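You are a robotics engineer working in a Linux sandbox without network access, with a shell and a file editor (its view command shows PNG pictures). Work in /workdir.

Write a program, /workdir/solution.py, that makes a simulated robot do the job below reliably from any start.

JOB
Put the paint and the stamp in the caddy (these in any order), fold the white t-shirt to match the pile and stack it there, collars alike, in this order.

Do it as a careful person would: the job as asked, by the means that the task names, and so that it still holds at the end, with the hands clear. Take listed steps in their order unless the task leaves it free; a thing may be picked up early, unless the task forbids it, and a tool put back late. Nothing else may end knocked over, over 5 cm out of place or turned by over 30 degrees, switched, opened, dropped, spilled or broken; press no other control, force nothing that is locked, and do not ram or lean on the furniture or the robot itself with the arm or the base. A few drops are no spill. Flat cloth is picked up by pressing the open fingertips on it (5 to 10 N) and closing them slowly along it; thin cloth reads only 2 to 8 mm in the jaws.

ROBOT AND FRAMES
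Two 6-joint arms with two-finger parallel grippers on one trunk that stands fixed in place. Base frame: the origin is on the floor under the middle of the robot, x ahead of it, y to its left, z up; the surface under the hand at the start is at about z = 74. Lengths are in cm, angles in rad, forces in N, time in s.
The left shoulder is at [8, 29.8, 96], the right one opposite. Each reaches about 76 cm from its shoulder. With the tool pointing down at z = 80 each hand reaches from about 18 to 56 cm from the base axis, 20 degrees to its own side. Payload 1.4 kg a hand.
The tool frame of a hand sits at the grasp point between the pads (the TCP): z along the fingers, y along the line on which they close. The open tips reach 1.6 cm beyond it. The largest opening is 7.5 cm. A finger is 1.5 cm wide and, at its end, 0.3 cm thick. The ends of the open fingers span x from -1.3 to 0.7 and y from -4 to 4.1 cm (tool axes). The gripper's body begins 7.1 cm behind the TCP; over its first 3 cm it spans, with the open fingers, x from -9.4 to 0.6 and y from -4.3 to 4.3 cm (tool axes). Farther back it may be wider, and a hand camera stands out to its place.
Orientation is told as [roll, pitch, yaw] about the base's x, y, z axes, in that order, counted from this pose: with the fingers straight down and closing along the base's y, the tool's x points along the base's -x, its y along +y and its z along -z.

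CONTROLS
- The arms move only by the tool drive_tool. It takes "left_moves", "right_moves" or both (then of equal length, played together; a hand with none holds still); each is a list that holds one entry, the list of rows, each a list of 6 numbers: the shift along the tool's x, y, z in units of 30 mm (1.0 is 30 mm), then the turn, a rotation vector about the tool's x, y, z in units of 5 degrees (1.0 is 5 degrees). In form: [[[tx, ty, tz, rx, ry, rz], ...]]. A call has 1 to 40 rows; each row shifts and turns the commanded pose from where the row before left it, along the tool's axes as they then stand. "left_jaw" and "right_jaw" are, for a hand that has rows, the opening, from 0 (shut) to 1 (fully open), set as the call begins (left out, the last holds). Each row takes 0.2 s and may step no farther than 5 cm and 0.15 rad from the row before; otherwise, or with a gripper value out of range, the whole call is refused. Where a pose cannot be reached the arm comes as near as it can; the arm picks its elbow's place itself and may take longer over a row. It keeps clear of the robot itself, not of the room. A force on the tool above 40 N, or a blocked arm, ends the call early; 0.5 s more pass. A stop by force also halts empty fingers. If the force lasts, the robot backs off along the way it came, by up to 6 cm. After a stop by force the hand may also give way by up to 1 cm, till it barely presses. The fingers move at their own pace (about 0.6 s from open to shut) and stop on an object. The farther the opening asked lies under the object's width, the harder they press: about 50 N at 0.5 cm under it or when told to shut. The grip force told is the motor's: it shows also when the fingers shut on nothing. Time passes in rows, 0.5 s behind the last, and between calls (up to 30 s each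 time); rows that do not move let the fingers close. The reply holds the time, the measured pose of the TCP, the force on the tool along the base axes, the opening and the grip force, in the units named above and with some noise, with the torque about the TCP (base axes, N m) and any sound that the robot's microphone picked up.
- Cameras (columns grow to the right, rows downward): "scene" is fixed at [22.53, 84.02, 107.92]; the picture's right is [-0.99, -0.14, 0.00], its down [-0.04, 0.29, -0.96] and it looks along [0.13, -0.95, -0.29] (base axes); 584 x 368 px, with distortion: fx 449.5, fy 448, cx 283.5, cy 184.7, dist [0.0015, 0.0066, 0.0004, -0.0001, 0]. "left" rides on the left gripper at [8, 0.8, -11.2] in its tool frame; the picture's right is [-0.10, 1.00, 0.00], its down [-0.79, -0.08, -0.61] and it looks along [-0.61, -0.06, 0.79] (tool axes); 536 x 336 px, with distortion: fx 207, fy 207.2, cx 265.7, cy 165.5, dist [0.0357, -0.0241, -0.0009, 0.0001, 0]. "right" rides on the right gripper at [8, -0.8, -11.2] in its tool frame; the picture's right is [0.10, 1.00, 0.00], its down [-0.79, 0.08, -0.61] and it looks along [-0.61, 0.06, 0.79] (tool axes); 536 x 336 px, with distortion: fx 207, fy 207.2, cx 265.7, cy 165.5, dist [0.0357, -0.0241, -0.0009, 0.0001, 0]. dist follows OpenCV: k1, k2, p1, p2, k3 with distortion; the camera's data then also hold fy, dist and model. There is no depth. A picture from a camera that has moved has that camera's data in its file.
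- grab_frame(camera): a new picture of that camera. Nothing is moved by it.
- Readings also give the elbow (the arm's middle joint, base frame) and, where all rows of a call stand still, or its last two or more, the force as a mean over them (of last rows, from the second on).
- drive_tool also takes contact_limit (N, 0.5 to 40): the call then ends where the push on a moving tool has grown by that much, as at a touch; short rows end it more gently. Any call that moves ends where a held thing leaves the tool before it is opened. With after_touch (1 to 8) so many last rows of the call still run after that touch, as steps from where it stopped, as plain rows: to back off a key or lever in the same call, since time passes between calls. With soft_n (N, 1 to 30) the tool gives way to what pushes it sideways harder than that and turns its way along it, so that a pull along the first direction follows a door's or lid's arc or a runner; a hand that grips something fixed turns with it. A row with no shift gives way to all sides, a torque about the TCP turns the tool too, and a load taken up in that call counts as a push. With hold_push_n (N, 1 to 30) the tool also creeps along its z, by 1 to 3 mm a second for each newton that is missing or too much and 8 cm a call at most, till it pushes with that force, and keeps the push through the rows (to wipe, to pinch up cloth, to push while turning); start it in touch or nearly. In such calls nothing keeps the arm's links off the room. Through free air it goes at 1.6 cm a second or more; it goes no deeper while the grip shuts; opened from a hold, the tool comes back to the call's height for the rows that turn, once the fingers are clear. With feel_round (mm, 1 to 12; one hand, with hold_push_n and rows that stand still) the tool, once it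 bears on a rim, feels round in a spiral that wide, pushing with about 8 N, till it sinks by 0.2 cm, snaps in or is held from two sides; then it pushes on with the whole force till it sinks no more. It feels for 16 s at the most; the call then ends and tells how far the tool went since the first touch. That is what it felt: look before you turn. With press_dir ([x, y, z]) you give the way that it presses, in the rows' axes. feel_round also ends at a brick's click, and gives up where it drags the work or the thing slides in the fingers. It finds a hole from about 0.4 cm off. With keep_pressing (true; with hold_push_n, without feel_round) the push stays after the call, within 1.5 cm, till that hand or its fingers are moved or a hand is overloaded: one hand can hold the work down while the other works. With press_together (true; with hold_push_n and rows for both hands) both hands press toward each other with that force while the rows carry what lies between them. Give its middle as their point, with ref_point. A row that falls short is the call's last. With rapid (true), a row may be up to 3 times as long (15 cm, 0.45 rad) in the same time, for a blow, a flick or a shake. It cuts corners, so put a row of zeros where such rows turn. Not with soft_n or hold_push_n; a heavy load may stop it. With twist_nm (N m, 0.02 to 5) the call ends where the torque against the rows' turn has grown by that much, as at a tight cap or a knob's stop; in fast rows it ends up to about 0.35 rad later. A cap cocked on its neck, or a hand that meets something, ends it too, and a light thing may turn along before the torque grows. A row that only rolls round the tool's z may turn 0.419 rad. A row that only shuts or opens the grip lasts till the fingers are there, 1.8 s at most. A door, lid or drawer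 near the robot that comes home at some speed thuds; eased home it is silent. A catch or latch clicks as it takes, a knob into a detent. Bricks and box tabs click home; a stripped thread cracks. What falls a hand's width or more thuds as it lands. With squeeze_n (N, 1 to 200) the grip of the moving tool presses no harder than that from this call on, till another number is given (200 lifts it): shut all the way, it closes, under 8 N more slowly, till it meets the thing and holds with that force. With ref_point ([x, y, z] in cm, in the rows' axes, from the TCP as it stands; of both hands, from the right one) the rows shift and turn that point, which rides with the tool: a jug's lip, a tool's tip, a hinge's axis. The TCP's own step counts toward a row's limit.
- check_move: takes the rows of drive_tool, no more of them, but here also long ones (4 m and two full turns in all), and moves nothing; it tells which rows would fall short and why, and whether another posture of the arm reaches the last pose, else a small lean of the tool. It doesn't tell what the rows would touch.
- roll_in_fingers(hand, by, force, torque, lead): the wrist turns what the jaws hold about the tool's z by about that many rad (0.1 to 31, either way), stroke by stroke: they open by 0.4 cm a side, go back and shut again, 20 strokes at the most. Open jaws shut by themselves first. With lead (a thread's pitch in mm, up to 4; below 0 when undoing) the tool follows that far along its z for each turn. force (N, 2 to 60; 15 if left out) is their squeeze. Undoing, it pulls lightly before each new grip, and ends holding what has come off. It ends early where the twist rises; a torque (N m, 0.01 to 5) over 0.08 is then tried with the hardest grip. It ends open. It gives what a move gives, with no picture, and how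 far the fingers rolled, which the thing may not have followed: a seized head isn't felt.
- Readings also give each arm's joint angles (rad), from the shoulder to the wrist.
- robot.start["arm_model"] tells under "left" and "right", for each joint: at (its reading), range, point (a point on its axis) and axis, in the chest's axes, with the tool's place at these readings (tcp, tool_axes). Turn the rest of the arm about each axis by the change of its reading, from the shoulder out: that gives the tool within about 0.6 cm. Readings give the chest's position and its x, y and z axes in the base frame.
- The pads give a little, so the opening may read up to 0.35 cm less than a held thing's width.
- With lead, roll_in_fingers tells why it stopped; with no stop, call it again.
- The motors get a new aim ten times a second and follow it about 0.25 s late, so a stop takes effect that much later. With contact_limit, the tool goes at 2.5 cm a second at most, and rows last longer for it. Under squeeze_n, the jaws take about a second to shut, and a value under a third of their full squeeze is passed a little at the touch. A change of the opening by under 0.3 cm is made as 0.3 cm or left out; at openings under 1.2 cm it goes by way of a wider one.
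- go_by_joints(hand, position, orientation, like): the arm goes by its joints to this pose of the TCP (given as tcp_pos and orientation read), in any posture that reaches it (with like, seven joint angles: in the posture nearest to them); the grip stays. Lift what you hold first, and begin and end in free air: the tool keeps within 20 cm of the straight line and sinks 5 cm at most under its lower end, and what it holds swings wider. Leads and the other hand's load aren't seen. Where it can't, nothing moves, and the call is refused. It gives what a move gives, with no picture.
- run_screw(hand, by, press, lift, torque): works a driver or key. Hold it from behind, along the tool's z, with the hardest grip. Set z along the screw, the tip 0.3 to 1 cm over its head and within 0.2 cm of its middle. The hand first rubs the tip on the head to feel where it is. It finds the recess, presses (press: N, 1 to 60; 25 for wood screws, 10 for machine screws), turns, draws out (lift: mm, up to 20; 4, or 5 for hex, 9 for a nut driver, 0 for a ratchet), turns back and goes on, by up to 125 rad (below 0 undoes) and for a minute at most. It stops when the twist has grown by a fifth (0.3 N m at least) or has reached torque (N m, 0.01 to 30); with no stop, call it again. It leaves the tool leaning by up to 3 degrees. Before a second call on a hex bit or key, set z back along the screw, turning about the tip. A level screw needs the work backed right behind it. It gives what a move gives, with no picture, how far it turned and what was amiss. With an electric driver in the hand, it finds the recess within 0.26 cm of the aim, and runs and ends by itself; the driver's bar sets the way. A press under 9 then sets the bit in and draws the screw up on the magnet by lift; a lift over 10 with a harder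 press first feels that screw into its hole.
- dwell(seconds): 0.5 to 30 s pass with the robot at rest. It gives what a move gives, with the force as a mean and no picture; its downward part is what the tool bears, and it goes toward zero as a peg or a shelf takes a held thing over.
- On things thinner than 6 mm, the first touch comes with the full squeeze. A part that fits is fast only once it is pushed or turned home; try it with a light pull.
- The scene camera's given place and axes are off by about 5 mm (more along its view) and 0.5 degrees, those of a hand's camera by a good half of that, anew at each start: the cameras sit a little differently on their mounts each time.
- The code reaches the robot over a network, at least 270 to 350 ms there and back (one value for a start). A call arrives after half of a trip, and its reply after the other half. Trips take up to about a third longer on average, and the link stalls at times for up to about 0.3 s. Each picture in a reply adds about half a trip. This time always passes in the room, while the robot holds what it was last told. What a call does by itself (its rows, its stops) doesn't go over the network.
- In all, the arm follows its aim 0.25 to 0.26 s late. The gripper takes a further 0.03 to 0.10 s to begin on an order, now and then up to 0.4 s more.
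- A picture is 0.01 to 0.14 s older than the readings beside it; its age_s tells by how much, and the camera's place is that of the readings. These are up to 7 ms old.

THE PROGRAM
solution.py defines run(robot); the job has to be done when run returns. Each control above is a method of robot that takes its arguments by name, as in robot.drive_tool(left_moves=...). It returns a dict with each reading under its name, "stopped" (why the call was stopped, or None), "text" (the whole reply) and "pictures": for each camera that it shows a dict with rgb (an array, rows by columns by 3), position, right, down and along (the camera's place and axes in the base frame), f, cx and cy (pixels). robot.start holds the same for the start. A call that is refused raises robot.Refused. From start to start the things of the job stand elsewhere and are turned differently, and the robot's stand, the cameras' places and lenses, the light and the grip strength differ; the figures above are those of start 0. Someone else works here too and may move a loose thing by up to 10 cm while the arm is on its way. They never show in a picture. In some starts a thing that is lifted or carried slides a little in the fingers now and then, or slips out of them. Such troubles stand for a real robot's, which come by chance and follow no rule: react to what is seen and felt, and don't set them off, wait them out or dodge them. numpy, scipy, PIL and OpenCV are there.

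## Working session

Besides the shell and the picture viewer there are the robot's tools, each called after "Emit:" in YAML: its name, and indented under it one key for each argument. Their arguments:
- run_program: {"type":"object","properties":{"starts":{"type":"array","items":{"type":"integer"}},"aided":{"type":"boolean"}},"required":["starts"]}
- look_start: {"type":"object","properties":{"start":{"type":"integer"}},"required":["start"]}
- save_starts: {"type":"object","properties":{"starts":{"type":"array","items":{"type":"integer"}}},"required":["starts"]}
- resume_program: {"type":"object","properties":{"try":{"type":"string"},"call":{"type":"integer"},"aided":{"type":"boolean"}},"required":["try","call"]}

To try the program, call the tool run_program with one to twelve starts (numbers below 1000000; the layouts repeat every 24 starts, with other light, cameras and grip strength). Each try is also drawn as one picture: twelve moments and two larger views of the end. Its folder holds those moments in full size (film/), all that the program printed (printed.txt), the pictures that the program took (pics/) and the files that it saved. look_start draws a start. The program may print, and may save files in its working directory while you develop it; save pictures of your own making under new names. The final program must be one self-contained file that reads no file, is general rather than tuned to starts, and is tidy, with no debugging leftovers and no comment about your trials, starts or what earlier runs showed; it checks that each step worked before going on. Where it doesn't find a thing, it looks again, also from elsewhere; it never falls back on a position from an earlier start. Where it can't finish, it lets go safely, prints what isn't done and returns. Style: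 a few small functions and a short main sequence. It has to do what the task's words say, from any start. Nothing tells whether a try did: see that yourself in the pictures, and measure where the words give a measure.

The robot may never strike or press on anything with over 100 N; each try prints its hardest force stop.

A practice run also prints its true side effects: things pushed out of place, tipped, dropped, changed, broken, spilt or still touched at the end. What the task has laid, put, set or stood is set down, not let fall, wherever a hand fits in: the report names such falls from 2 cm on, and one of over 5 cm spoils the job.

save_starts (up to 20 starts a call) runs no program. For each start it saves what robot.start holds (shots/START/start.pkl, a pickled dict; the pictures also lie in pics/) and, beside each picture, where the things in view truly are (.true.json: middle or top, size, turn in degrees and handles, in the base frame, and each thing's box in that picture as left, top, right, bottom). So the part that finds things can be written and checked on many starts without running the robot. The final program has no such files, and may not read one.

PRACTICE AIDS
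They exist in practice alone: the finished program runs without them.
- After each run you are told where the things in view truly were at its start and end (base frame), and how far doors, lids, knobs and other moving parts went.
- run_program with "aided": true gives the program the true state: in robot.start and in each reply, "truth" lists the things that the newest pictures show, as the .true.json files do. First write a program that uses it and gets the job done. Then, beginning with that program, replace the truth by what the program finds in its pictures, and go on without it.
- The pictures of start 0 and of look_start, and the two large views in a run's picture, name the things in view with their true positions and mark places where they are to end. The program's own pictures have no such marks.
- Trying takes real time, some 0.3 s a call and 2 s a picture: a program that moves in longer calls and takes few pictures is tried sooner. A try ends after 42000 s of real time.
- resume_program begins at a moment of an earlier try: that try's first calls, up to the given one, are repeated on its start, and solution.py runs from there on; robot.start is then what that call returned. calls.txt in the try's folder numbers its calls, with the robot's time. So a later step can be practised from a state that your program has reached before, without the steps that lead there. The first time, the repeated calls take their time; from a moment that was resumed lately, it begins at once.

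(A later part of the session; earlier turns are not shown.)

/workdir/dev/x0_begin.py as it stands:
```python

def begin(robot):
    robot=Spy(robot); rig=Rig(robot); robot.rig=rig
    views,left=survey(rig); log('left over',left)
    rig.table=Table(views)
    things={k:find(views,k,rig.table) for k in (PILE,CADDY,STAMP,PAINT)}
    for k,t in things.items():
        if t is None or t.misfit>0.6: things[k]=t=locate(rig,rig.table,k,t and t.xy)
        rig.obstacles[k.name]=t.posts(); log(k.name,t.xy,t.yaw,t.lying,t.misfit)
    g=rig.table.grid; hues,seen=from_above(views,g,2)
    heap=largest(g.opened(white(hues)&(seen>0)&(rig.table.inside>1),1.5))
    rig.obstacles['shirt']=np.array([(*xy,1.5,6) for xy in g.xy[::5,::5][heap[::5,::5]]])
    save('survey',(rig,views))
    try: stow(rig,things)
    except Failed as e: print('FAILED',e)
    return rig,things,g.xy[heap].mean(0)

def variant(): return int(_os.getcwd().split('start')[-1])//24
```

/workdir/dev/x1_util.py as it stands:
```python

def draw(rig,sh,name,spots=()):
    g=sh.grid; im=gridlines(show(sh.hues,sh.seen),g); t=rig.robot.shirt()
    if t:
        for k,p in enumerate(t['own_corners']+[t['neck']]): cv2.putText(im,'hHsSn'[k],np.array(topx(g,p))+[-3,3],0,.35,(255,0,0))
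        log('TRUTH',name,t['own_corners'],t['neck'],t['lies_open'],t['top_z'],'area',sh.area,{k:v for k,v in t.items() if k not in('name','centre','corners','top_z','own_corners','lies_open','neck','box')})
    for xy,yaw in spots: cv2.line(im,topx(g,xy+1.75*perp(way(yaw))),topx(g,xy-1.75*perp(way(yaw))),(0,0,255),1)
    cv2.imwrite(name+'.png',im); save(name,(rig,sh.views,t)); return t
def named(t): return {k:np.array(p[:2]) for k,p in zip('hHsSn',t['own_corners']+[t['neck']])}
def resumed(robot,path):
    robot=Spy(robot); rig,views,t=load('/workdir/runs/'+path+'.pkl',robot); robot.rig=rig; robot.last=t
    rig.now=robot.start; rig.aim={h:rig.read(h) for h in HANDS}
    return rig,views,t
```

View /workdir/dev/v.png

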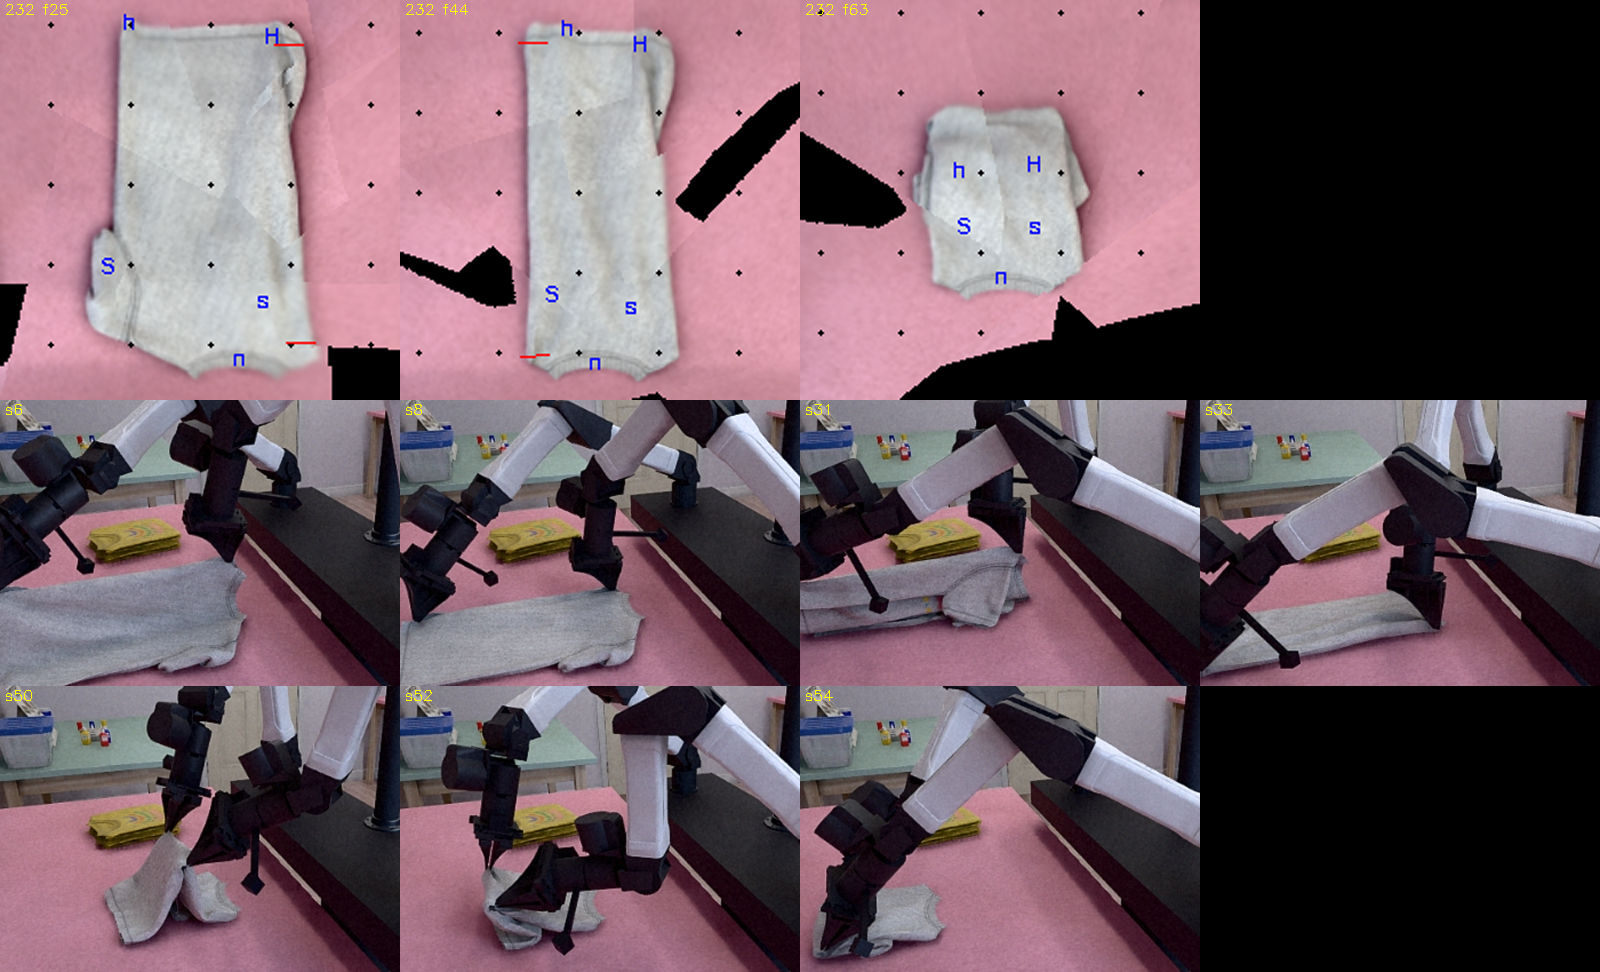

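```bash
cd /workdir/dev; wc -l *.py; cat build.sh; cat p1_geom.py p2_vision.py
```

```text
    64 ba.py
    39 ba2.py
    34 ba3.py
    50 ba4.py
    20 ba5.py
    23 col.py
  1216 core.py
    17 crop.py
    90 devtools.py
    26 e1.py
    21 e2.py
    27 e3.py
    51 e4.py
    60 e5.py
   156 e6.py
    47 e7.py
    40 e8.py
    23 err.py
    28 lay.py
    95 lib.py
    14 mm.py
    22 mont.py
   115 p1_geom.py
   243 p2_vision.py
   217 p3_rig.py
    28 p4_survey.py
   139 p5_things.py
   136 p6_stow.py
   158 p7_cloth.py
    58 p8_plan.py
    11 plank.py
    13 sheet.py
    15 t1.py
    16 t2.py
    50 t3.py
     7 t4.py
    12 t5.py
    15 t6.py
     6 t7.py
    32 t8.py
    19 t9.py
    15 tex.py
    35 top.py
    19 x0_begin.py
    13 x1_util.py
  3535 total
#!/bin/bash
cd /workdir/dev; cat p[0-9]*.py devtools.py x0_begin.py x1_util.py > core.py; cat core.py ${1:-/dev/null} > ../solution.py; python3 -m py_compile ../solution.py
"""Put the paint and the stamp in the caddy, then fold the white t-shirt and stack it on the pile.

Lengths are in cm.  "World" poses lie in a frame that is calibrated on the grain of the table;
"read" poses are those that the robot reports and is steered by.
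"""
from itertools import permutations

import cv2
import numpy as np
from scipy import ndimage
from scipy.optimize import least_squares, minimize
from scipy.spatial import cKDTree
from scipy.spatial.distance import cdist
from scipy.spatial.transform import Rotation

HANDS = ("left", "right")
TABLE = 74.0
UP = np.array([0.0, 0.0, 1.0])


class Failed(Exception):
    """A step that could not be done."""


# ---------------------------------------------------------------- geometry and the arms

BASE = {"left": np.array([6.0, 30.0, 96.0]), "right": np.array([6.0, -30.0, 96.0])}
UPPER, FORE, WRIST, KINK = 26.4, 25.22, 7.39, 0.2403
TOOL = np.array([4.39, 0.0, 16.65])
DOWN = np.diag([-1.0, 1.0, -1.0])
TIP = 1.6


def other(hand):
    return HANDS[hand == "left"]


def unit(v):
    return np.asarray(v, float) / (np.linalg.norm(v) + 1e-12)


def way(angle):
    return np.array([np.cos(angle), np.sin(angle)])


def heading(v):
    return float(np.arctan2(v[1], v[0]))


def perp(v):
    return np.array([-v[1], v[0]])


def wrap(angle):
    return (angle + np.pi) % (2 * np.pi) - np.pi


def at(xy, height):
    return np.array([xy[0], xy[1], TABLE + height])


def turn(vector):
    return cv2.Rodrigues(np.asarray(vector, float))[0]


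def azimuth(hand, p):
    return heading(np.asarray(p)[:2] - BASE[hand][:2])


def attitude(yaw, tilt=0.0, toward=None):
    """Tool axes: fingers down and turned by yaw, their tips swung by tilt toward a heading."""
    axis = -perp(way(yaw if toward is None else toward))
    return turn(np.r_[axis, 0] * tilt) @ turn(UP * yaw) @ DOWN


def joints(hand, p, R):
    """The joint angles of a pose, and how far inside their ranges they lie."""
    w = p - R @ TOOL - BASE[hand]
    swing = heading(w)
    M = turn(-UP * swing) @ R
    side, pitch = np.arcsin(np.clip(M[1, 2], -1, 1)), np.arctan2(M[0, 2], -M[2, 2])
    r, h = np.hypot(w[0], w[1]) - 2 - WRIST * np.sin(pitch), w[2] + WRIST * np.cos(pitch)
    span = np.hypot(r, h)
    bend = np.arccos(np.clip((span ** 2 - UPPER ** 2 - FORE ** 2) / (2 * UPPER * FORE), -1, 1))
    lift = np.arctan2(r, h) - np.arctan2(FORE * np.sin(bend), UPPER + FORE * np.cos(bend))
    nod = np.pi - pitch - lift - bend - KINK
    roll = heading(np.array([-np.cos(pitch), 0, -np.sin(pitch)]) @ M)
    room = min((UPPER + FORE - span) / 12, lift + 1.536, 2.059 - lift, 2.6 - bend,
               1.536 - abs(nod), 1.536 - abs(side), 2.059 - abs(roll))
    return np.array([swing, lift, bend, nod, side, roll]), room


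def chain(hand, q):
    """Shoulder, elbow, wrist, hand and TCP of an arm, and the tool's axes."""
    swing, lift, bend, nod, side, roll = q
    pitch = np.pi - nod - lift - bend - KINK
    steps = [(2, np.pi / 2), (UPPER, lift), (FORE, lift + bend), (WRIST, np.pi - pitch)]
    Z = turn(UP * swing)
    points = BASE[hand] + np.cumsum([[n * np.sin(a), 0, n * np.cos(a)] for n, a in steps], 0) @ Z.T
    R = Z @ turn([0, -pitch, 0]) @ turn([side, 0, 0]) @ turn([0, 0, roll]) @ DOWN
    return np.vstack([points, points[-1] + R @ TOOL]), R


# Expected sizes of an arm's errors: joint offsets, sag, shift of its base, camera mount.
ERROR_SIZE = np.array([.015, .01, .01, .06, .06, .06] + [.015, .015, .015, .01] + [2.5, 2.5, 1.]
                      + [.005] * 3 + [.25] * 3)


def corrected(hand, pose, error, q=None):
    """Where a read pose truly lies, given the arm's errors."""
    q = joints(hand, *pose)[0] if q is None else q
    fore, pitch = np.sin(q[1] + q[2]), np.sin(q[1] + q[2] + q[3] + KINK)
    sag = error[6:10] * [np.sin(q[1]) + 0.6 * fore, fore, pitch, np.sin(q[5])]
    (read, read_axes), (true, true_axes) = chain(hand, q), chain(hand, q + error[:6] + np.r_[0, sag, 0])
    return pose[0] + true[-1] - read[-1] + error[10:13], true_axes @ read_axes.T @ pose[1]


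# ---------------------------------------------------------------- pictures

class View:
    """A picture of a hand camera, with the readings of both arms when it was taken."""

    def __init__(self, rig, hand, picture):
        self.rig, self.hand, self.lens = rig, hand, picture
        self.read = {h: rig.read(h) for h in HANDS}
        self.opening = rig.opening(hand)
        axes = np.column_stack([picture[k] for k in ("right", "down", "along")])
        p, R = self.read[hand]
        self.mount = R.T @ (picture["position"] - p), R.T @ axes
        self.q = joints(hand, p, R)[0]
        rgb = np.asarray(picture["rgb"], np.float32) + 4
        self.shade = np.log(rgb.mean(2))
        self.rgb = cv2.GaussianBlur(rgb, (0, 0), 0.8)
        self.clear = self.unhidden()
        self.known_hues = None

    def camera(self, error=None):
        error = self.rig.error[self.hand] if error is None else error
        p, R = corrected(self.hand, self.read[self.hand], error, self.q)
        return p + R @ (self.mount[0] + error[16:]), R @ turn(error[13:16]) @ self.mount[1]

    def pixels(self, points, camera=None, kind=np.float32):
        """Columns and rows at which points appear; far outside the picture if they don't."""
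        p, R = camera or self.camera()
        c = (points - p) @ R
        x, y = (c[..., i] / np.maximum(c[..., 2], 1e-3) for i in (0, 1))
        k1, k2, p1, p2, k3 = self.lens["dist"]
        r2 = np.minimum(x * x + y * y, 3.0)
        bulge = 1 + r2 * (k1 + r2 * (k2 + r2 * k3))
        u = self.lens["f"] * (x * bulge + 2 * p1 * x * y + p2 * (r2 + 2 * x * x)) + self.lens["cx"]
        v = self.lens["fy"] * (y * bulge + 2 * p2 * x * y + p1 * (r2 + 2 * y * y)) + self.lens["cy"]
        return [np.clip(np.where(c[..., 2] > 0.5, w, -999), -999, 1999).astype(kind) for w in (u, v)]

    def unhidden(self):
        """The pixels that show neither this hand's gripper, nor either arm, nor their shelf."""
        clear = np.ones(self.shade.shape, np.uint8)
        half = self.opening / 2
        solids = [[(x, s * (half + y), z) for x, y, z in
                   [(1, -.3, 2), (-1.6, -.3, 2), (1, .7, 2), (-1.6, .7, 2), (1.2, -.3, -7.5), (1.2, 3.6, -6.4),
                    (-9.6, -.3, -6.4), (-9.6, 3.6, -6.4)]] for s in (-1, 1)]
        solids.append([(x, y, z) for x in (1.2, -9.6) for y in (-5.4, 5.4) for z in (-6.6, -14)])
        for solid in solids:
            outline = np.column_stack(self.pixels(np.array(solid), self.mount))
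            cv2.fillConvexPoly(clear, cv2.convexHull(outline.astype(np.int32)), 0)
        camera = self.camera()
        shelf = np.stack(np.meshgrid(np.linspace(-10, 16.3, 14), np.linspace(-44, 44, 45), [79.5, 86]), -1)
        outline = np.column_stack(self.pixels(shelf.reshape(-1, 3), camera))
        outline = outline[(np.abs(outline - [268, 168]) < [480, 400]).all(1)]
        if len(outline) > 2:
            cv2.fillConvexPoly(clear, cv2.convexHull(outline.astype(np.int32)), 0)
        for hand in HANDS:
            links, R = chain(hand, joints(hand, *self.read[hand])[0])
            links = np.vstack([BASE[hand] - 10 * UP, links[:-1], links[-1] - R @ [3, 0, 4]])
            links = links[:3] if hand == self.hand else links
            for ball in np.linspace(links[:-1], links[1:], 8).reshape(-1, 3):
                depth = (ball - camera[0]) @ camera[1][:, 2]
                if depth > 7:
                    u, v = self.pixels(ball, camera)
                    stretch = np.linalg.norm(ball - camera[0]) / depth
                    cv2.circle(clear, (int(u), int(v)), int(6.5 * self.lens["f"] * min(stretch, 2) / depth), 0, -1)
        return cv2.erode(clear, np.ones((7, 7), np.uint8), borderValue=0)

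    def hues(self, cast=None):
        """Log red/green, log blue/green and log brightness, all counted from the table's."""
        if cast is None and self.known_hues is not None:
            return self.known_hues
        red, green, blue = np.log(self.rgb).transpose(2, 0, 1)
        hues = np.dstack([red - green, blue - green, np.log(self.rgb.max(2))])
        hues[..., :2] -= self.rig.cast[self.hand] if cast is None else cast
        table = hues[(np.abs(hues[..., :2]).max(-1) < 0.06) & (hues[..., 2] > 4.3), 2]
        hues[..., 2] -= np.median(table) if len(table) > 2000 else 5.2
        self.known_hues = hues if cast is None else None
        return hues

    def sample(self, image, points, camera=None):
        return cv2.remap(image.astype(np.float32), *self.pixels(points, camera), cv2.INTER_LINEAR)


def bare(hues):
    red, blue, light = np.moveaxis(hues, -1, 0)
    return (red > -0.13) & (red < 0.3) & (abs(blue - 0.33 * red) < 0.075) & (light > -1.2)


def white(hues):
    red, blue, light = np.moveaxis(hues, -1, 0)
    return (red < -0.17) & (red > -0.55) & (abs(blue + 0.09) < 0.12) & (light > -1.1)


def yellow(hues):
    red, blue, light = np.moveaxis(hues, -1, 0)
    return (blue < -0.45) & (red < -0.28 - 0.2 * blue) & (light > -1.6)


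def teal(hues):
    red, blue, light = np.moveaxis(hues, -1, 0)
    return (red < -0.75) & (blue > -0.1) & (light > -1.8)


def scarlet(hues):
    red, blue, light = np.moveaxis(hues, -1, 0)
    return (red > 0.5) & (blue < 0.55) & (light > -0.7)


def wooden(hues):
    red, blue, light = np.moveaxis(hues, -1, 0)
    return (blue < -0.24) & (red > -0.28 - 0.2 * blue) & (red < 0.45) & (light > -1.1)


def colour_cast(views):
    """The table's hue in a camera: the reddest of the commonest hues."""
    hues = np.vstack([v.hues(cast=0.0)[(v.clear > 0) & (v.rgb.max(2) > 66)] for v in views])
    edges = np.arange(-0.8, 1.2, 0.02)
    count = ndimage.gaussian_filter(np.histogram2d(hues[:, 0], hues[:, 1], (edges, edges))[0], 1)
    peaks = np.argwhere((count == ndimage.maximum_filter(count, 7)) & (count > 0.15 * count.max()))
    return edges[peaks[np.argmax(peaks.sum(1))]] + 0.01


class Grid:
    """A raster on the table: rows run along x, columns along y."""

    def __init__(self, low, high, cell):
        self.low, self.cell = np.asarray(low, float), cell
        axes = [np.arange(a, b, cell) for a, b in zip(low, high)]
        self.xy = np.stack(np.meshgrid(*axes, indexing="ij"), -1)

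    def points(self, height=0.0):
        return np.dstack([self.xy, np.full(self.xy.shape[:2], TABLE + height)])

    def place(self, index):
        return self.low + np.asarray(index) * self.cell

    def value(self, image, xy):
        index = np.moveaxis((np.asarray(xy, float) - self.low) / self.cell, -1, 0)
        flat = ndimage.map_coordinates(image.astype(np.float32), index.reshape(2, -1), order=1)
        return flat.reshape(index.shape[1:])

    def disc(self, radius):
        size = 2 * int(round(radius / self.cell)) + 1
        return cv2.getStructuringElement(cv2.MORPH_ELLIPSE, (size, size))

    def opened(self, mask, radius):
        return cv2.morphologyEx(mask.astype(np.uint8), cv2.MORPH_OPEN, self.disc(radius)) > 0

    def closed(self, mask, radius):
        return cv2.morphologyEx(mask.astype(np.uint8), cv2.MORPH_CLOSE, self.disc(radius)) > 0

    def distance(self, mask):
        """Distance to the outline of a mask: negative inside it."""
        return (ndimage.distance_transform_edt(~mask) - ndimage.distance_transform_edt(mask)) * self.cell


def largest(mask):
    labels, count = ndimage.label(mask)
    return labels == 1 + np.argmax(np.bincount(labels.ravel())[1:]) if count else mask


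def from_above(views, grid, height):
    """The hues on a level plane, each from the view that shows it best, and how well (0: not at all)."""
    points = grid.points(height)
    best, hues = np.zeros(points.shape[:2], np.float32), np.zeros(points.shape, np.float32)
    for view in views:
        camera = view.camera()
        ray = points - camera[0]
        worth = (view.sample(view.clear, points, camera) > 0.99) * ray[..., 2] ** 2 / (ray ** 2).sum(-1) ** 1.5
        seen = view.sample(view.hues(), points, camera)
        better = (worth > best) & (seen[..., 2] > -1.8)
        hues[better], best[better] = seen[better], worth[better]
    return hues, best


# ---------------------------------------------------------------- calibration on the table's grain

def grain(view, grid):
    """The table's fine grain as a view shows it from above, and where it does."""
    points, camera = grid.points(), view.camera()
    usable = cv2.erode((bare(view.hues()) & (view.clear > 0)).astype(np.uint8), np.ones((5, 5), np.uint8))
    steep = np.linalg.norm(points - camera[0], axis=-1) < 2.2 * (camera[0][2] - TABLE)
    mask = ((view.sample(usable, points, camera) > 0.99) & steep).astype(np.float32)

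    def mean(image, sigma):
        return cv2.GaussianBlur(image * mask, (0, 0), sigma) / (cv2.GaussianBlur(mask, (0, 0), sigma) + 1e-3)

    shade = view.sample(view.shade, points, camera)
    fine = cv2.GaussianBlur((shade - mean(shade, 3)) * mask, (0, 0), 0.7)
    return fine / (np.sqrt(mean(fine ** 2, 6)) + 1e-3) * mask, cv2.blur(mask, (25, 25))


def matches(first, second, search):
    """Raster places of patches of grain in one view, and where they lie in another."""
    (a, a_cover), (b, b_cover), half = first, second, 12
    found = []
    for i, j in np.argwhere((a_cover[::16, ::16] > 0.95) & (b_cover[::16, ::16] > 0.7)) * 16:
        reach = half + search
        if min(i, j, a.shape[0] - 1 - i, a.shape[1] - 1 - j) < reach:
            continue
        fit = cv2.matchTemplate(b[i - reach:i + reach + 1, j - reach:j + reach + 1],
                                a[i - half:i + half + 1, j - half:j + half + 1], cv2.TM_CCORR)
        r, c = np.unravel_index(np.argmax(fit), fit.shape)
        if 0 < min(r, c) and max(r, c) < 2 * search and fit[r, c] > 0.3 * (2 * half + 1) ** 2:
            peak = [(up - down) / (2 * (2 * fit[r, c] - up - down))
                    for down, up in (fit[[r - 1, r + 1], c], fit[r, [c - 1, c + 1]])]
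            found.append([i, j, i + r - search + peak[0], j + c - search + peak[1]])
    found = np.array(found).reshape(-1, 4)
    if len(found) < 9:
        return found[:0]
    agreed = cv2.findHomography(found[:, :2], found[:, 2:], cv2.RANSAC, 1.2)[1].ravel() > 0
    return found[agreed] if agreed.sum() >= 9 else found[:0]


def calibrate(rig, views, search):
    """Fit the errors of both arms so that all views agree on the grain; return what is left over."""
    grid = Grid((-5, -90), (95, 70), 0.25)
    grains, cameras = [grain(v, grid) for v in views], [v.camera() for v in views]
    pairs, rays = [], []
    for i in range(len(views)):
        for j in range(i):
            found = matches(grains[i], grains[j], int(search / grid.cell))
            for match in found[::max(1, len(found) // 12)]:
                pairs.append((i, j))
                rays.append([(at(grid.place(index), 0) - cameras[k][0]) @ cameras[k][1]
                             for k, index in ((i, match[:2]), (j, match[2:]))])
    pairs, rays = np.array(pairs).reshape(-1, 2), np.array(rays)
    sides = np.array([HANDS.index(v.hand) for v in views])
    if len(pairs) < 100 or np.count_nonzero(sides[pairs[:, 0]] != sides[pairs[:, 1]]) < 20:
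        return np.inf

    def misfit(x):
        errors = dict(zip(HANDS, x.reshape(2, -1) * ERROR_SIZE))
        p, R = map(np.array, zip(*[v.camera(errors[v.hand]) for v in views]))
        d = np.einsum("nkij,nkj->nki", R[pairs], rays)
        spots = p[pairs][..., :2] + d[..., :2] * ((TABLE - p[pairs][..., 2]) / d[..., 2])[..., None]
        rest = [corrected(h, (BASE[h] + [35, 0, -12], DOWN), errors[h])[0] - BASE[h] - [35, 0, -12] for h in HANDS]
        return np.r_[(spots[:, 0] - spots[:, 1]).ravel() / 0.5, x, np.ravel(rest) / 0.5]

    x = np.concatenate([rig.error[h] / ERROR_SIZE for h in HANDS])
    fit = least_squares(misfit, x, loss="soft_l1", max_nfev=15)
    rig.error = dict(zip(HANDS, fit.x.reshape(2, -1) * ERROR_SIZE))
    return 0.5 * np.median(np.linalg.norm(fit.fun[:2 * len(pairs)].reshape(-1, 2), axis=1))
```

```bash
cd /workdir/dev; cat p3_rig.py p4_survey.py
```

```text
# ---------------------------------------------------------------- moving

# Balls (x, y, z, radius) that cover the parts of an arm, each in the axes of its part.
LINKS = [np.linspace([0, 0, 6, 5.2], [0, 0, 28, 5.2], 5),
         np.vstack([np.linspace([-7.5, 0, 2.5, 4.6], [0.8, 0, 24, 4.0], 7)]
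                   + [np.linspace([-4.8, y, 1.2, 2.7], [-2.1, y / 4, 11.3, 2.7], 4) for y in (-8, 8)]),
         np.array([(0, -1.1, 1, 4), (0, 1.1, 1, 4), (-6.3, 0, 5, 3.4), (-6.7, 0, 7.8, 3.4)])]
PALM = np.array([(-4.4, 0, z, 3.1) for z in (-19.6, -15.5, -11.5)] + [(8.4, 0, -12, 1.8), (4, 0, -12.5, 1.3)]
                + [(x, y, -6.9, 1.5) for x in (-8.2, -1.6) for y in (-5.1, -1.7, 1.7, 5.1)])
FINGER = np.array([(-0.2, 0.3, 1.2, 0.9), (-1.8, 0.4, -1.2, 1.3), (-4.5, 0.8, -3.3, 1.3), (-7.8, 1.2, -5.2, 1.2),
                   (-0.4, 1.4, -4.6, 1.4)])


def arm_balls(hand, pose, opening):
    """The balls of an arm at a pose: those of its links, of its palm, and last those of its fingers."""
    q = joints(hand, *pose)[0]
    finger = FINGER + [0, opening / 2, 0, 0]
    frames = [turn(UP * q[0]) @ turn([0, angle, 0]) for angle in (q[1], q[1] + q[2], q[1:4].sum() + KINK)] + [pose[1]]
    parts = LINKS + [np.vstack([PALM, finger, finger * [1, -1, 1, 1]])]
    return np.vstack([np.column_stack([origin + balls[:, :3] @ axes.T, balls[:, 3]])
                      for origin, axes, balls in zip([*chain(hand, q)[0][:3], pose[0]], frames, parts)])


class Rig:
    """The robot, steered by world poses: pairs of a TCP and the tool's axes."""

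    def __init__(self, robot):
        self.robot, self.now = robot, robot.start
        self.error = {h: np.zeros(len(ERROR_SIZE)) for h in HANDS}
        self.cast = {h: np.zeros(2) for h in HANDS}
        self.aim = {h: self.read(h) for h in HANDS}
        self.obstacles = {}

    def read(self, hand):
        R = Rotation.from_euler("xyz", self.now[hand + "_orientation"]).as_matrix() @ DOWN
        return np.array(self.now[hand + "_tcp_pos"], float), R

    def pose(self, hand):
        return corrected(hand, self.read(hand), self.error[hand])

    def opening(self, hand):
        return self.now[hand + "_opening"]

    def as_read(self, hand, pose):
        p, R = pose
        for _ in range(3):
            q, Q = corrected(hand, (p, R), self.error[hand])
            p, R = p + pose[0] - q, pose[1] @ Q.T @ R
        return p, R

    def stance(self, hand, pose, opening):
        """The arm's balls at a pose, and its room: above zero where it's clear of its shelf, the table and the things."""
        p, R = corrected(hand, pose, self.error[hand])
        read = 2 * pose[0] - p, pose[1] @ R.T @ pose[1]
        room, balls = joints(hand, *read)[1], arm_balls(hand, read, opening)
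        lower = balls[len(LINKS[0]):]
        gaps = np.linalg.norm(np.maximum(np.abs(lower[:, :3]) - [16.6, 43.7, 87], 0), axis=1)
        xy, height = (lower[:, :2] + pose[0][:2] - read[0][:2]), lower[:, 2] + pose[0][2] - read[0][2] - TABLE
        gaps = np.minimum(gaps, np.where((lower[:, :3] - read[0]) @ read[1][:, 2] < -4, height - 0.5, np.inf))
        for posts in self.obstacles.values():
            aside = np.maximum(cdist(xy, posts[:, :2]) - posts[:, 2], 0)
            gaps = np.minimum(gaps, np.hypot(aside, np.maximum(height[:, None] - posts[:, 3], 0)).min(1) - 0.5)
        return min(room, (gaps - lower[:, 3] - 0.5).min() / 10), balls

    def room(self, hand, pose, opening=4.5):
        return self.stance(hand, pose, opening)[0]

    def look(self, hand):
        return View(self, hand, self.robot.grab_frame(camera=hand)["pictures"][hand])

    def drive(self, paths, jaws=None, pressing=False, **options):
        """Play lists of read poses, one row for each; tell whether they ran to their end."""
        count = max(map(len, paths.values()))
        options.update({h + "_jaw": float(np.clip(width / 7.5, 0, 1)) for h, width in (jaws or {}).items()})
        for first in range(0, count, 40):
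            for hand, path in paths.items():
                rows = []
                for k in range(first, min(first + 40, count)):
                    (p, R), (q, Q) = self.aim[hand], path[min(k, len(path) - 1)]
                    spin = Rotation.from_matrix(R.T @ Q).as_rotvec(degrees=True)
                    rows.append(np.r_[R.T @ (q - p) / 3, spin / 5].tolist())
                    self.aim[hand] = q, Q
                options[hand + "_moves"] = [rows]
            self.now = self.robot.drive_tool(**options)
            whole = not self.now["stopped"] and "out of reach" not in self.now["text"]
            for hand in paths:
                if not whole or "hold_push_n" in options:
                    self.aim[hand] = self.read(hand)
                elif not pressing:
                    self.aim[hand] = between(self.aim[hand], self.read(hand), 0.4)
            if not whole:
                return False
        return True

    def move(self, goals, step=3.0, swing=0.12, hold=0, **options):
        """Take hands in step through their lists of world poses, along straight lines."""
        legs = {h: [self.aim[h]] + [self.as_read(h, pose) for pose in poses] for h, poses in goals.items()}
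        paths = {h: [] for h in goals}
        for k in range(min(map(len, legs.values())) - 1):
            rows = max(rows_for(leg[k], leg[k + 1], step, swing) for leg in legs.values())
            for hand, leg in legs.items():
                paths[hand] += [between(leg[k], leg[k + 1], (i + 1) / rows) for i in range(rows)]
        return self.drive({h: path + path[-1:] * hold for h, path in paths.items()}, **options)

    def travel(self, goals, height=13.0, **options):
        """Take empty hands to world poses by their joints, over whatever stands on the table."""
        paths = {}
        for hand, goal in goals.items():
            stops = [self.aim[hand], self.as_read(hand, goal)]
            for end, where in ((stops[0], 1), (stops[-1], -1)):
                if end[0][2] < TABLE + height and np.linalg.norm((stops[0][0] - stops[-1][0])[:2]) > 3:
                    stops.insert(where, raised(hand, end, TABLE + height))
            paths[hand] = sum((by_joints(hand, a, b) for a, b in zip(stops, stops[1:])), [])
        if len(paths) == 2:
            orders = [paths] + [{h: paths[h], other(h): [self.aim[other(h)]] * len(paths[h]) + paths[other(h)]} for h in HANDS]
            paths = max(orders, key=lambda order: min(5.0, *[apart({h: path[min(k, len(path) - 1)] for h, path in order.items()})
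                                                             for k in range(max(map(len, order.values())))]))
        return self.drive(paths, **options)

    def settle(self, goals, within=0.25):
        """Make up for what friction holds the hands back by."""
        for _ in range(2):
            off = {h: [goal] for h, goal in goals.items() if np.linalg.norm(self.pose(h)[0] - goal[0]) > within}
            if not off:
                return
            self.aim.update({h: self.read(h) for h in off})
            self.move(off)

    def grip(self, jaws, rows=3, **options):
        return self.drive({h: [self.aim[h]] * rows for h in jaws}, jaws, pressing=True, **options)


def gaps_between(left, right):
    """The gap between the two arms, for each set of balls of the left one and each of the right."""
    left, right = np.array(left), np.array(right)
    spans = cdist(left[..., :3].reshape(-1, 3), right[..., :3].reshape(-1, 3)).reshape(left.shape[:2] + right.shape[:2])
    return (spans - left[0, :, 3, None, None] - right[0, :, 3]).min((1, 3))


def apart(poses, opening=7.5):
    return gaps_between(*[[arm_balls(h, poses[h], opening)] for h in HANDS])[0, 0]


def choose(rig, options, opening):
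    """From each hand's list of (cost, pose): the poses that are best together, and the least room they leave."""
    rooms, costs, balls, poses = [], [], [], []
    for hand in sorted(options):
        found = [(*rig.stance(hand, pose, opening), cost, pose) for cost, pose in options[hand]]
        found = sorted(found, key=lambda o: o[2] - min(o[0], 0.1))[:50]
        for column, values in zip((rooms, balls, costs, poses), zip(*found)):
            column.append(values)
    rooms, costs = list(np.meshgrid(*rooms, indexing="ij")), np.meshgrid(*costs, indexing="ij")
    if len(options) == 2:
        rooms.append((gaps_between(*balls) - 1) / 35)
    worth = np.minimum(rooms, 0.1).sum(0) + 3 * np.minimum(rooms, 0.02).sum(0) - np.sum(costs, 0)
    best = np.unravel_index(np.argmax(worth), worth.shape)
    return {h: found[k] for h, found, k in zip(sorted(options), poses, best)}, np.min(rooms, 0)[best]


def between(a, b, share):
    spin = Rotation.from_matrix(a[1].T @ b[1]).as_rotvec()
    return a[0] + share * (b[0] - a[0]), a[1] @ turn(share * spin)


def rows_for(a, b, step, swing):
    angle = Rotation.from_matrix(a[1].T @ b[1]).magnitude()
    return max(1, int(np.ceil(max(np.linalg.norm(b[0] - a[0]) / step, angle / swing))))


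def raised(hand, pose, z):
    """A pose straight above another, leaning outward as far as the arm needs for it."""
    p = np.array([*pose[0][:2], z])
    axis = np.r_[-perp(way(azimuth(hand, p))), 0]
    poses = [(p, turn(axis * lean) @ pose[1]) for lean in np.arange(0, 0.9, 0.05)]
    return next((pose for pose in poses if joints(hand, *pose)[1] > 0.03), poses[-1])


def by_joints(hand, a, b):
    """Rows from one pose to another along which the joints turn evenly."""
    qa, qb = joints(hand, *a)[0], joints(hand, *b)[0]
    if rows_for(a, b, 20, 0.5) == 1:
        rows = rows_for(a, b, 4, 0.14)
        return [between(a, b, (i + 1) / rows) for i in range(rows)]
    for rows in range(rows_for(a, b, 4.5, 0.14), 200):
        path = [a] + [(p[-1], R) for p, R in (chain(hand, q) for q in np.linspace(qa, qb, rows + 1)[1:-1])] + [b]
        path = [(np.array([*p[:2], max(p[2], min(a[0][2], b[0][2]))]), R) for p, R in path]
        if all(rows_for(s, t, 4.8, 0.145) == 1 for s, t in zip(path, path[1:])):
            return path[1:]
    raise Failed("no way for the arm")


def outlook(hand, swing, radius, height, yaw=0.0, tilt=0.0):
    """A pose given round an arm's base, in degrees that count toward the robot's middle."""
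    swing, yaw = np.radians([swing, swing + yaw]) * (1 if hand == "right" else -1)
    return at(BASE[hand][:2] + radius * way(swing), height), attitude(yaw, np.radians(tilt), swing)


def vantage(rig, hand, xy, distance=32.0, twist=0.0):
    """The pose from which a hand's camera looks most steeply down on a place, or None."""
    bearing = azimuth(hand, xy)
    for tilt in np.arange(-0.3, 1.0, 0.08):
        for share in (1.0, 0.85):
            R = attitude(bearing + twist, tilt, bearing)
            p = at(xy, 0) - R @ (distance * share * np.array([-0.29, 0, 0.96]) + [8, 0, -11.2])
            if p[2] > TABLE + 12.5 and rig.room(hand, (p, R), 7.5) > 0.04:
                return p, R
    return None


def nearer(xy):
    return "left" if xy[1] > 0 else "right"


def parked(hand):
    return outlook(hand, -10 if hand == "left" else -35, 24, 26)


# ---------------------------------------------------------------- the first look round

TOUR = [(-10, 30, 27, 0, 0), (5, 44, 19, -55, 3), (20, 57, 17, 0, 30), (30, 45, 15, 65, 5),
        (35, 30, 27, 0, 0), (52, 50, 15, -30, 12), (55, 36, 25, -65, 0), (45, 33, 16, 20, -15)]
WIDE_TOUR = [(-30, 43, 20, 50, 2), (-45, 30, 27, 0, 0), (-80, 34, 25, 0, 0)]


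def tour(rig):
    """Pictures of the whole table, from both hands."""
    views = []
    rig.travel({h: parked(h) for h in HANDS}, jaws={h: 7.5 for h in HANDS})
    for hand in HANDS:
        for stop in TOUR[::-1] + WIDE_TOUR if hand == "right" else TOUR:
            rig.travel({hand: outlook(hand, *stop)})
            views.append(rig.look(hand))
        rig.travel({hand: parked(hand)})
    return views


def survey(rig):
    """Look the table over and calibrate both arms on these pictures."""
    views = tour(rig)
    rig.cast = {h: colour_cast([v for v in views if v.hand == h]) for h in HANDS}
    for search in (5.5, 2.5):
        left_over = calibrate(rig, views, search)
    return views, left_over
```

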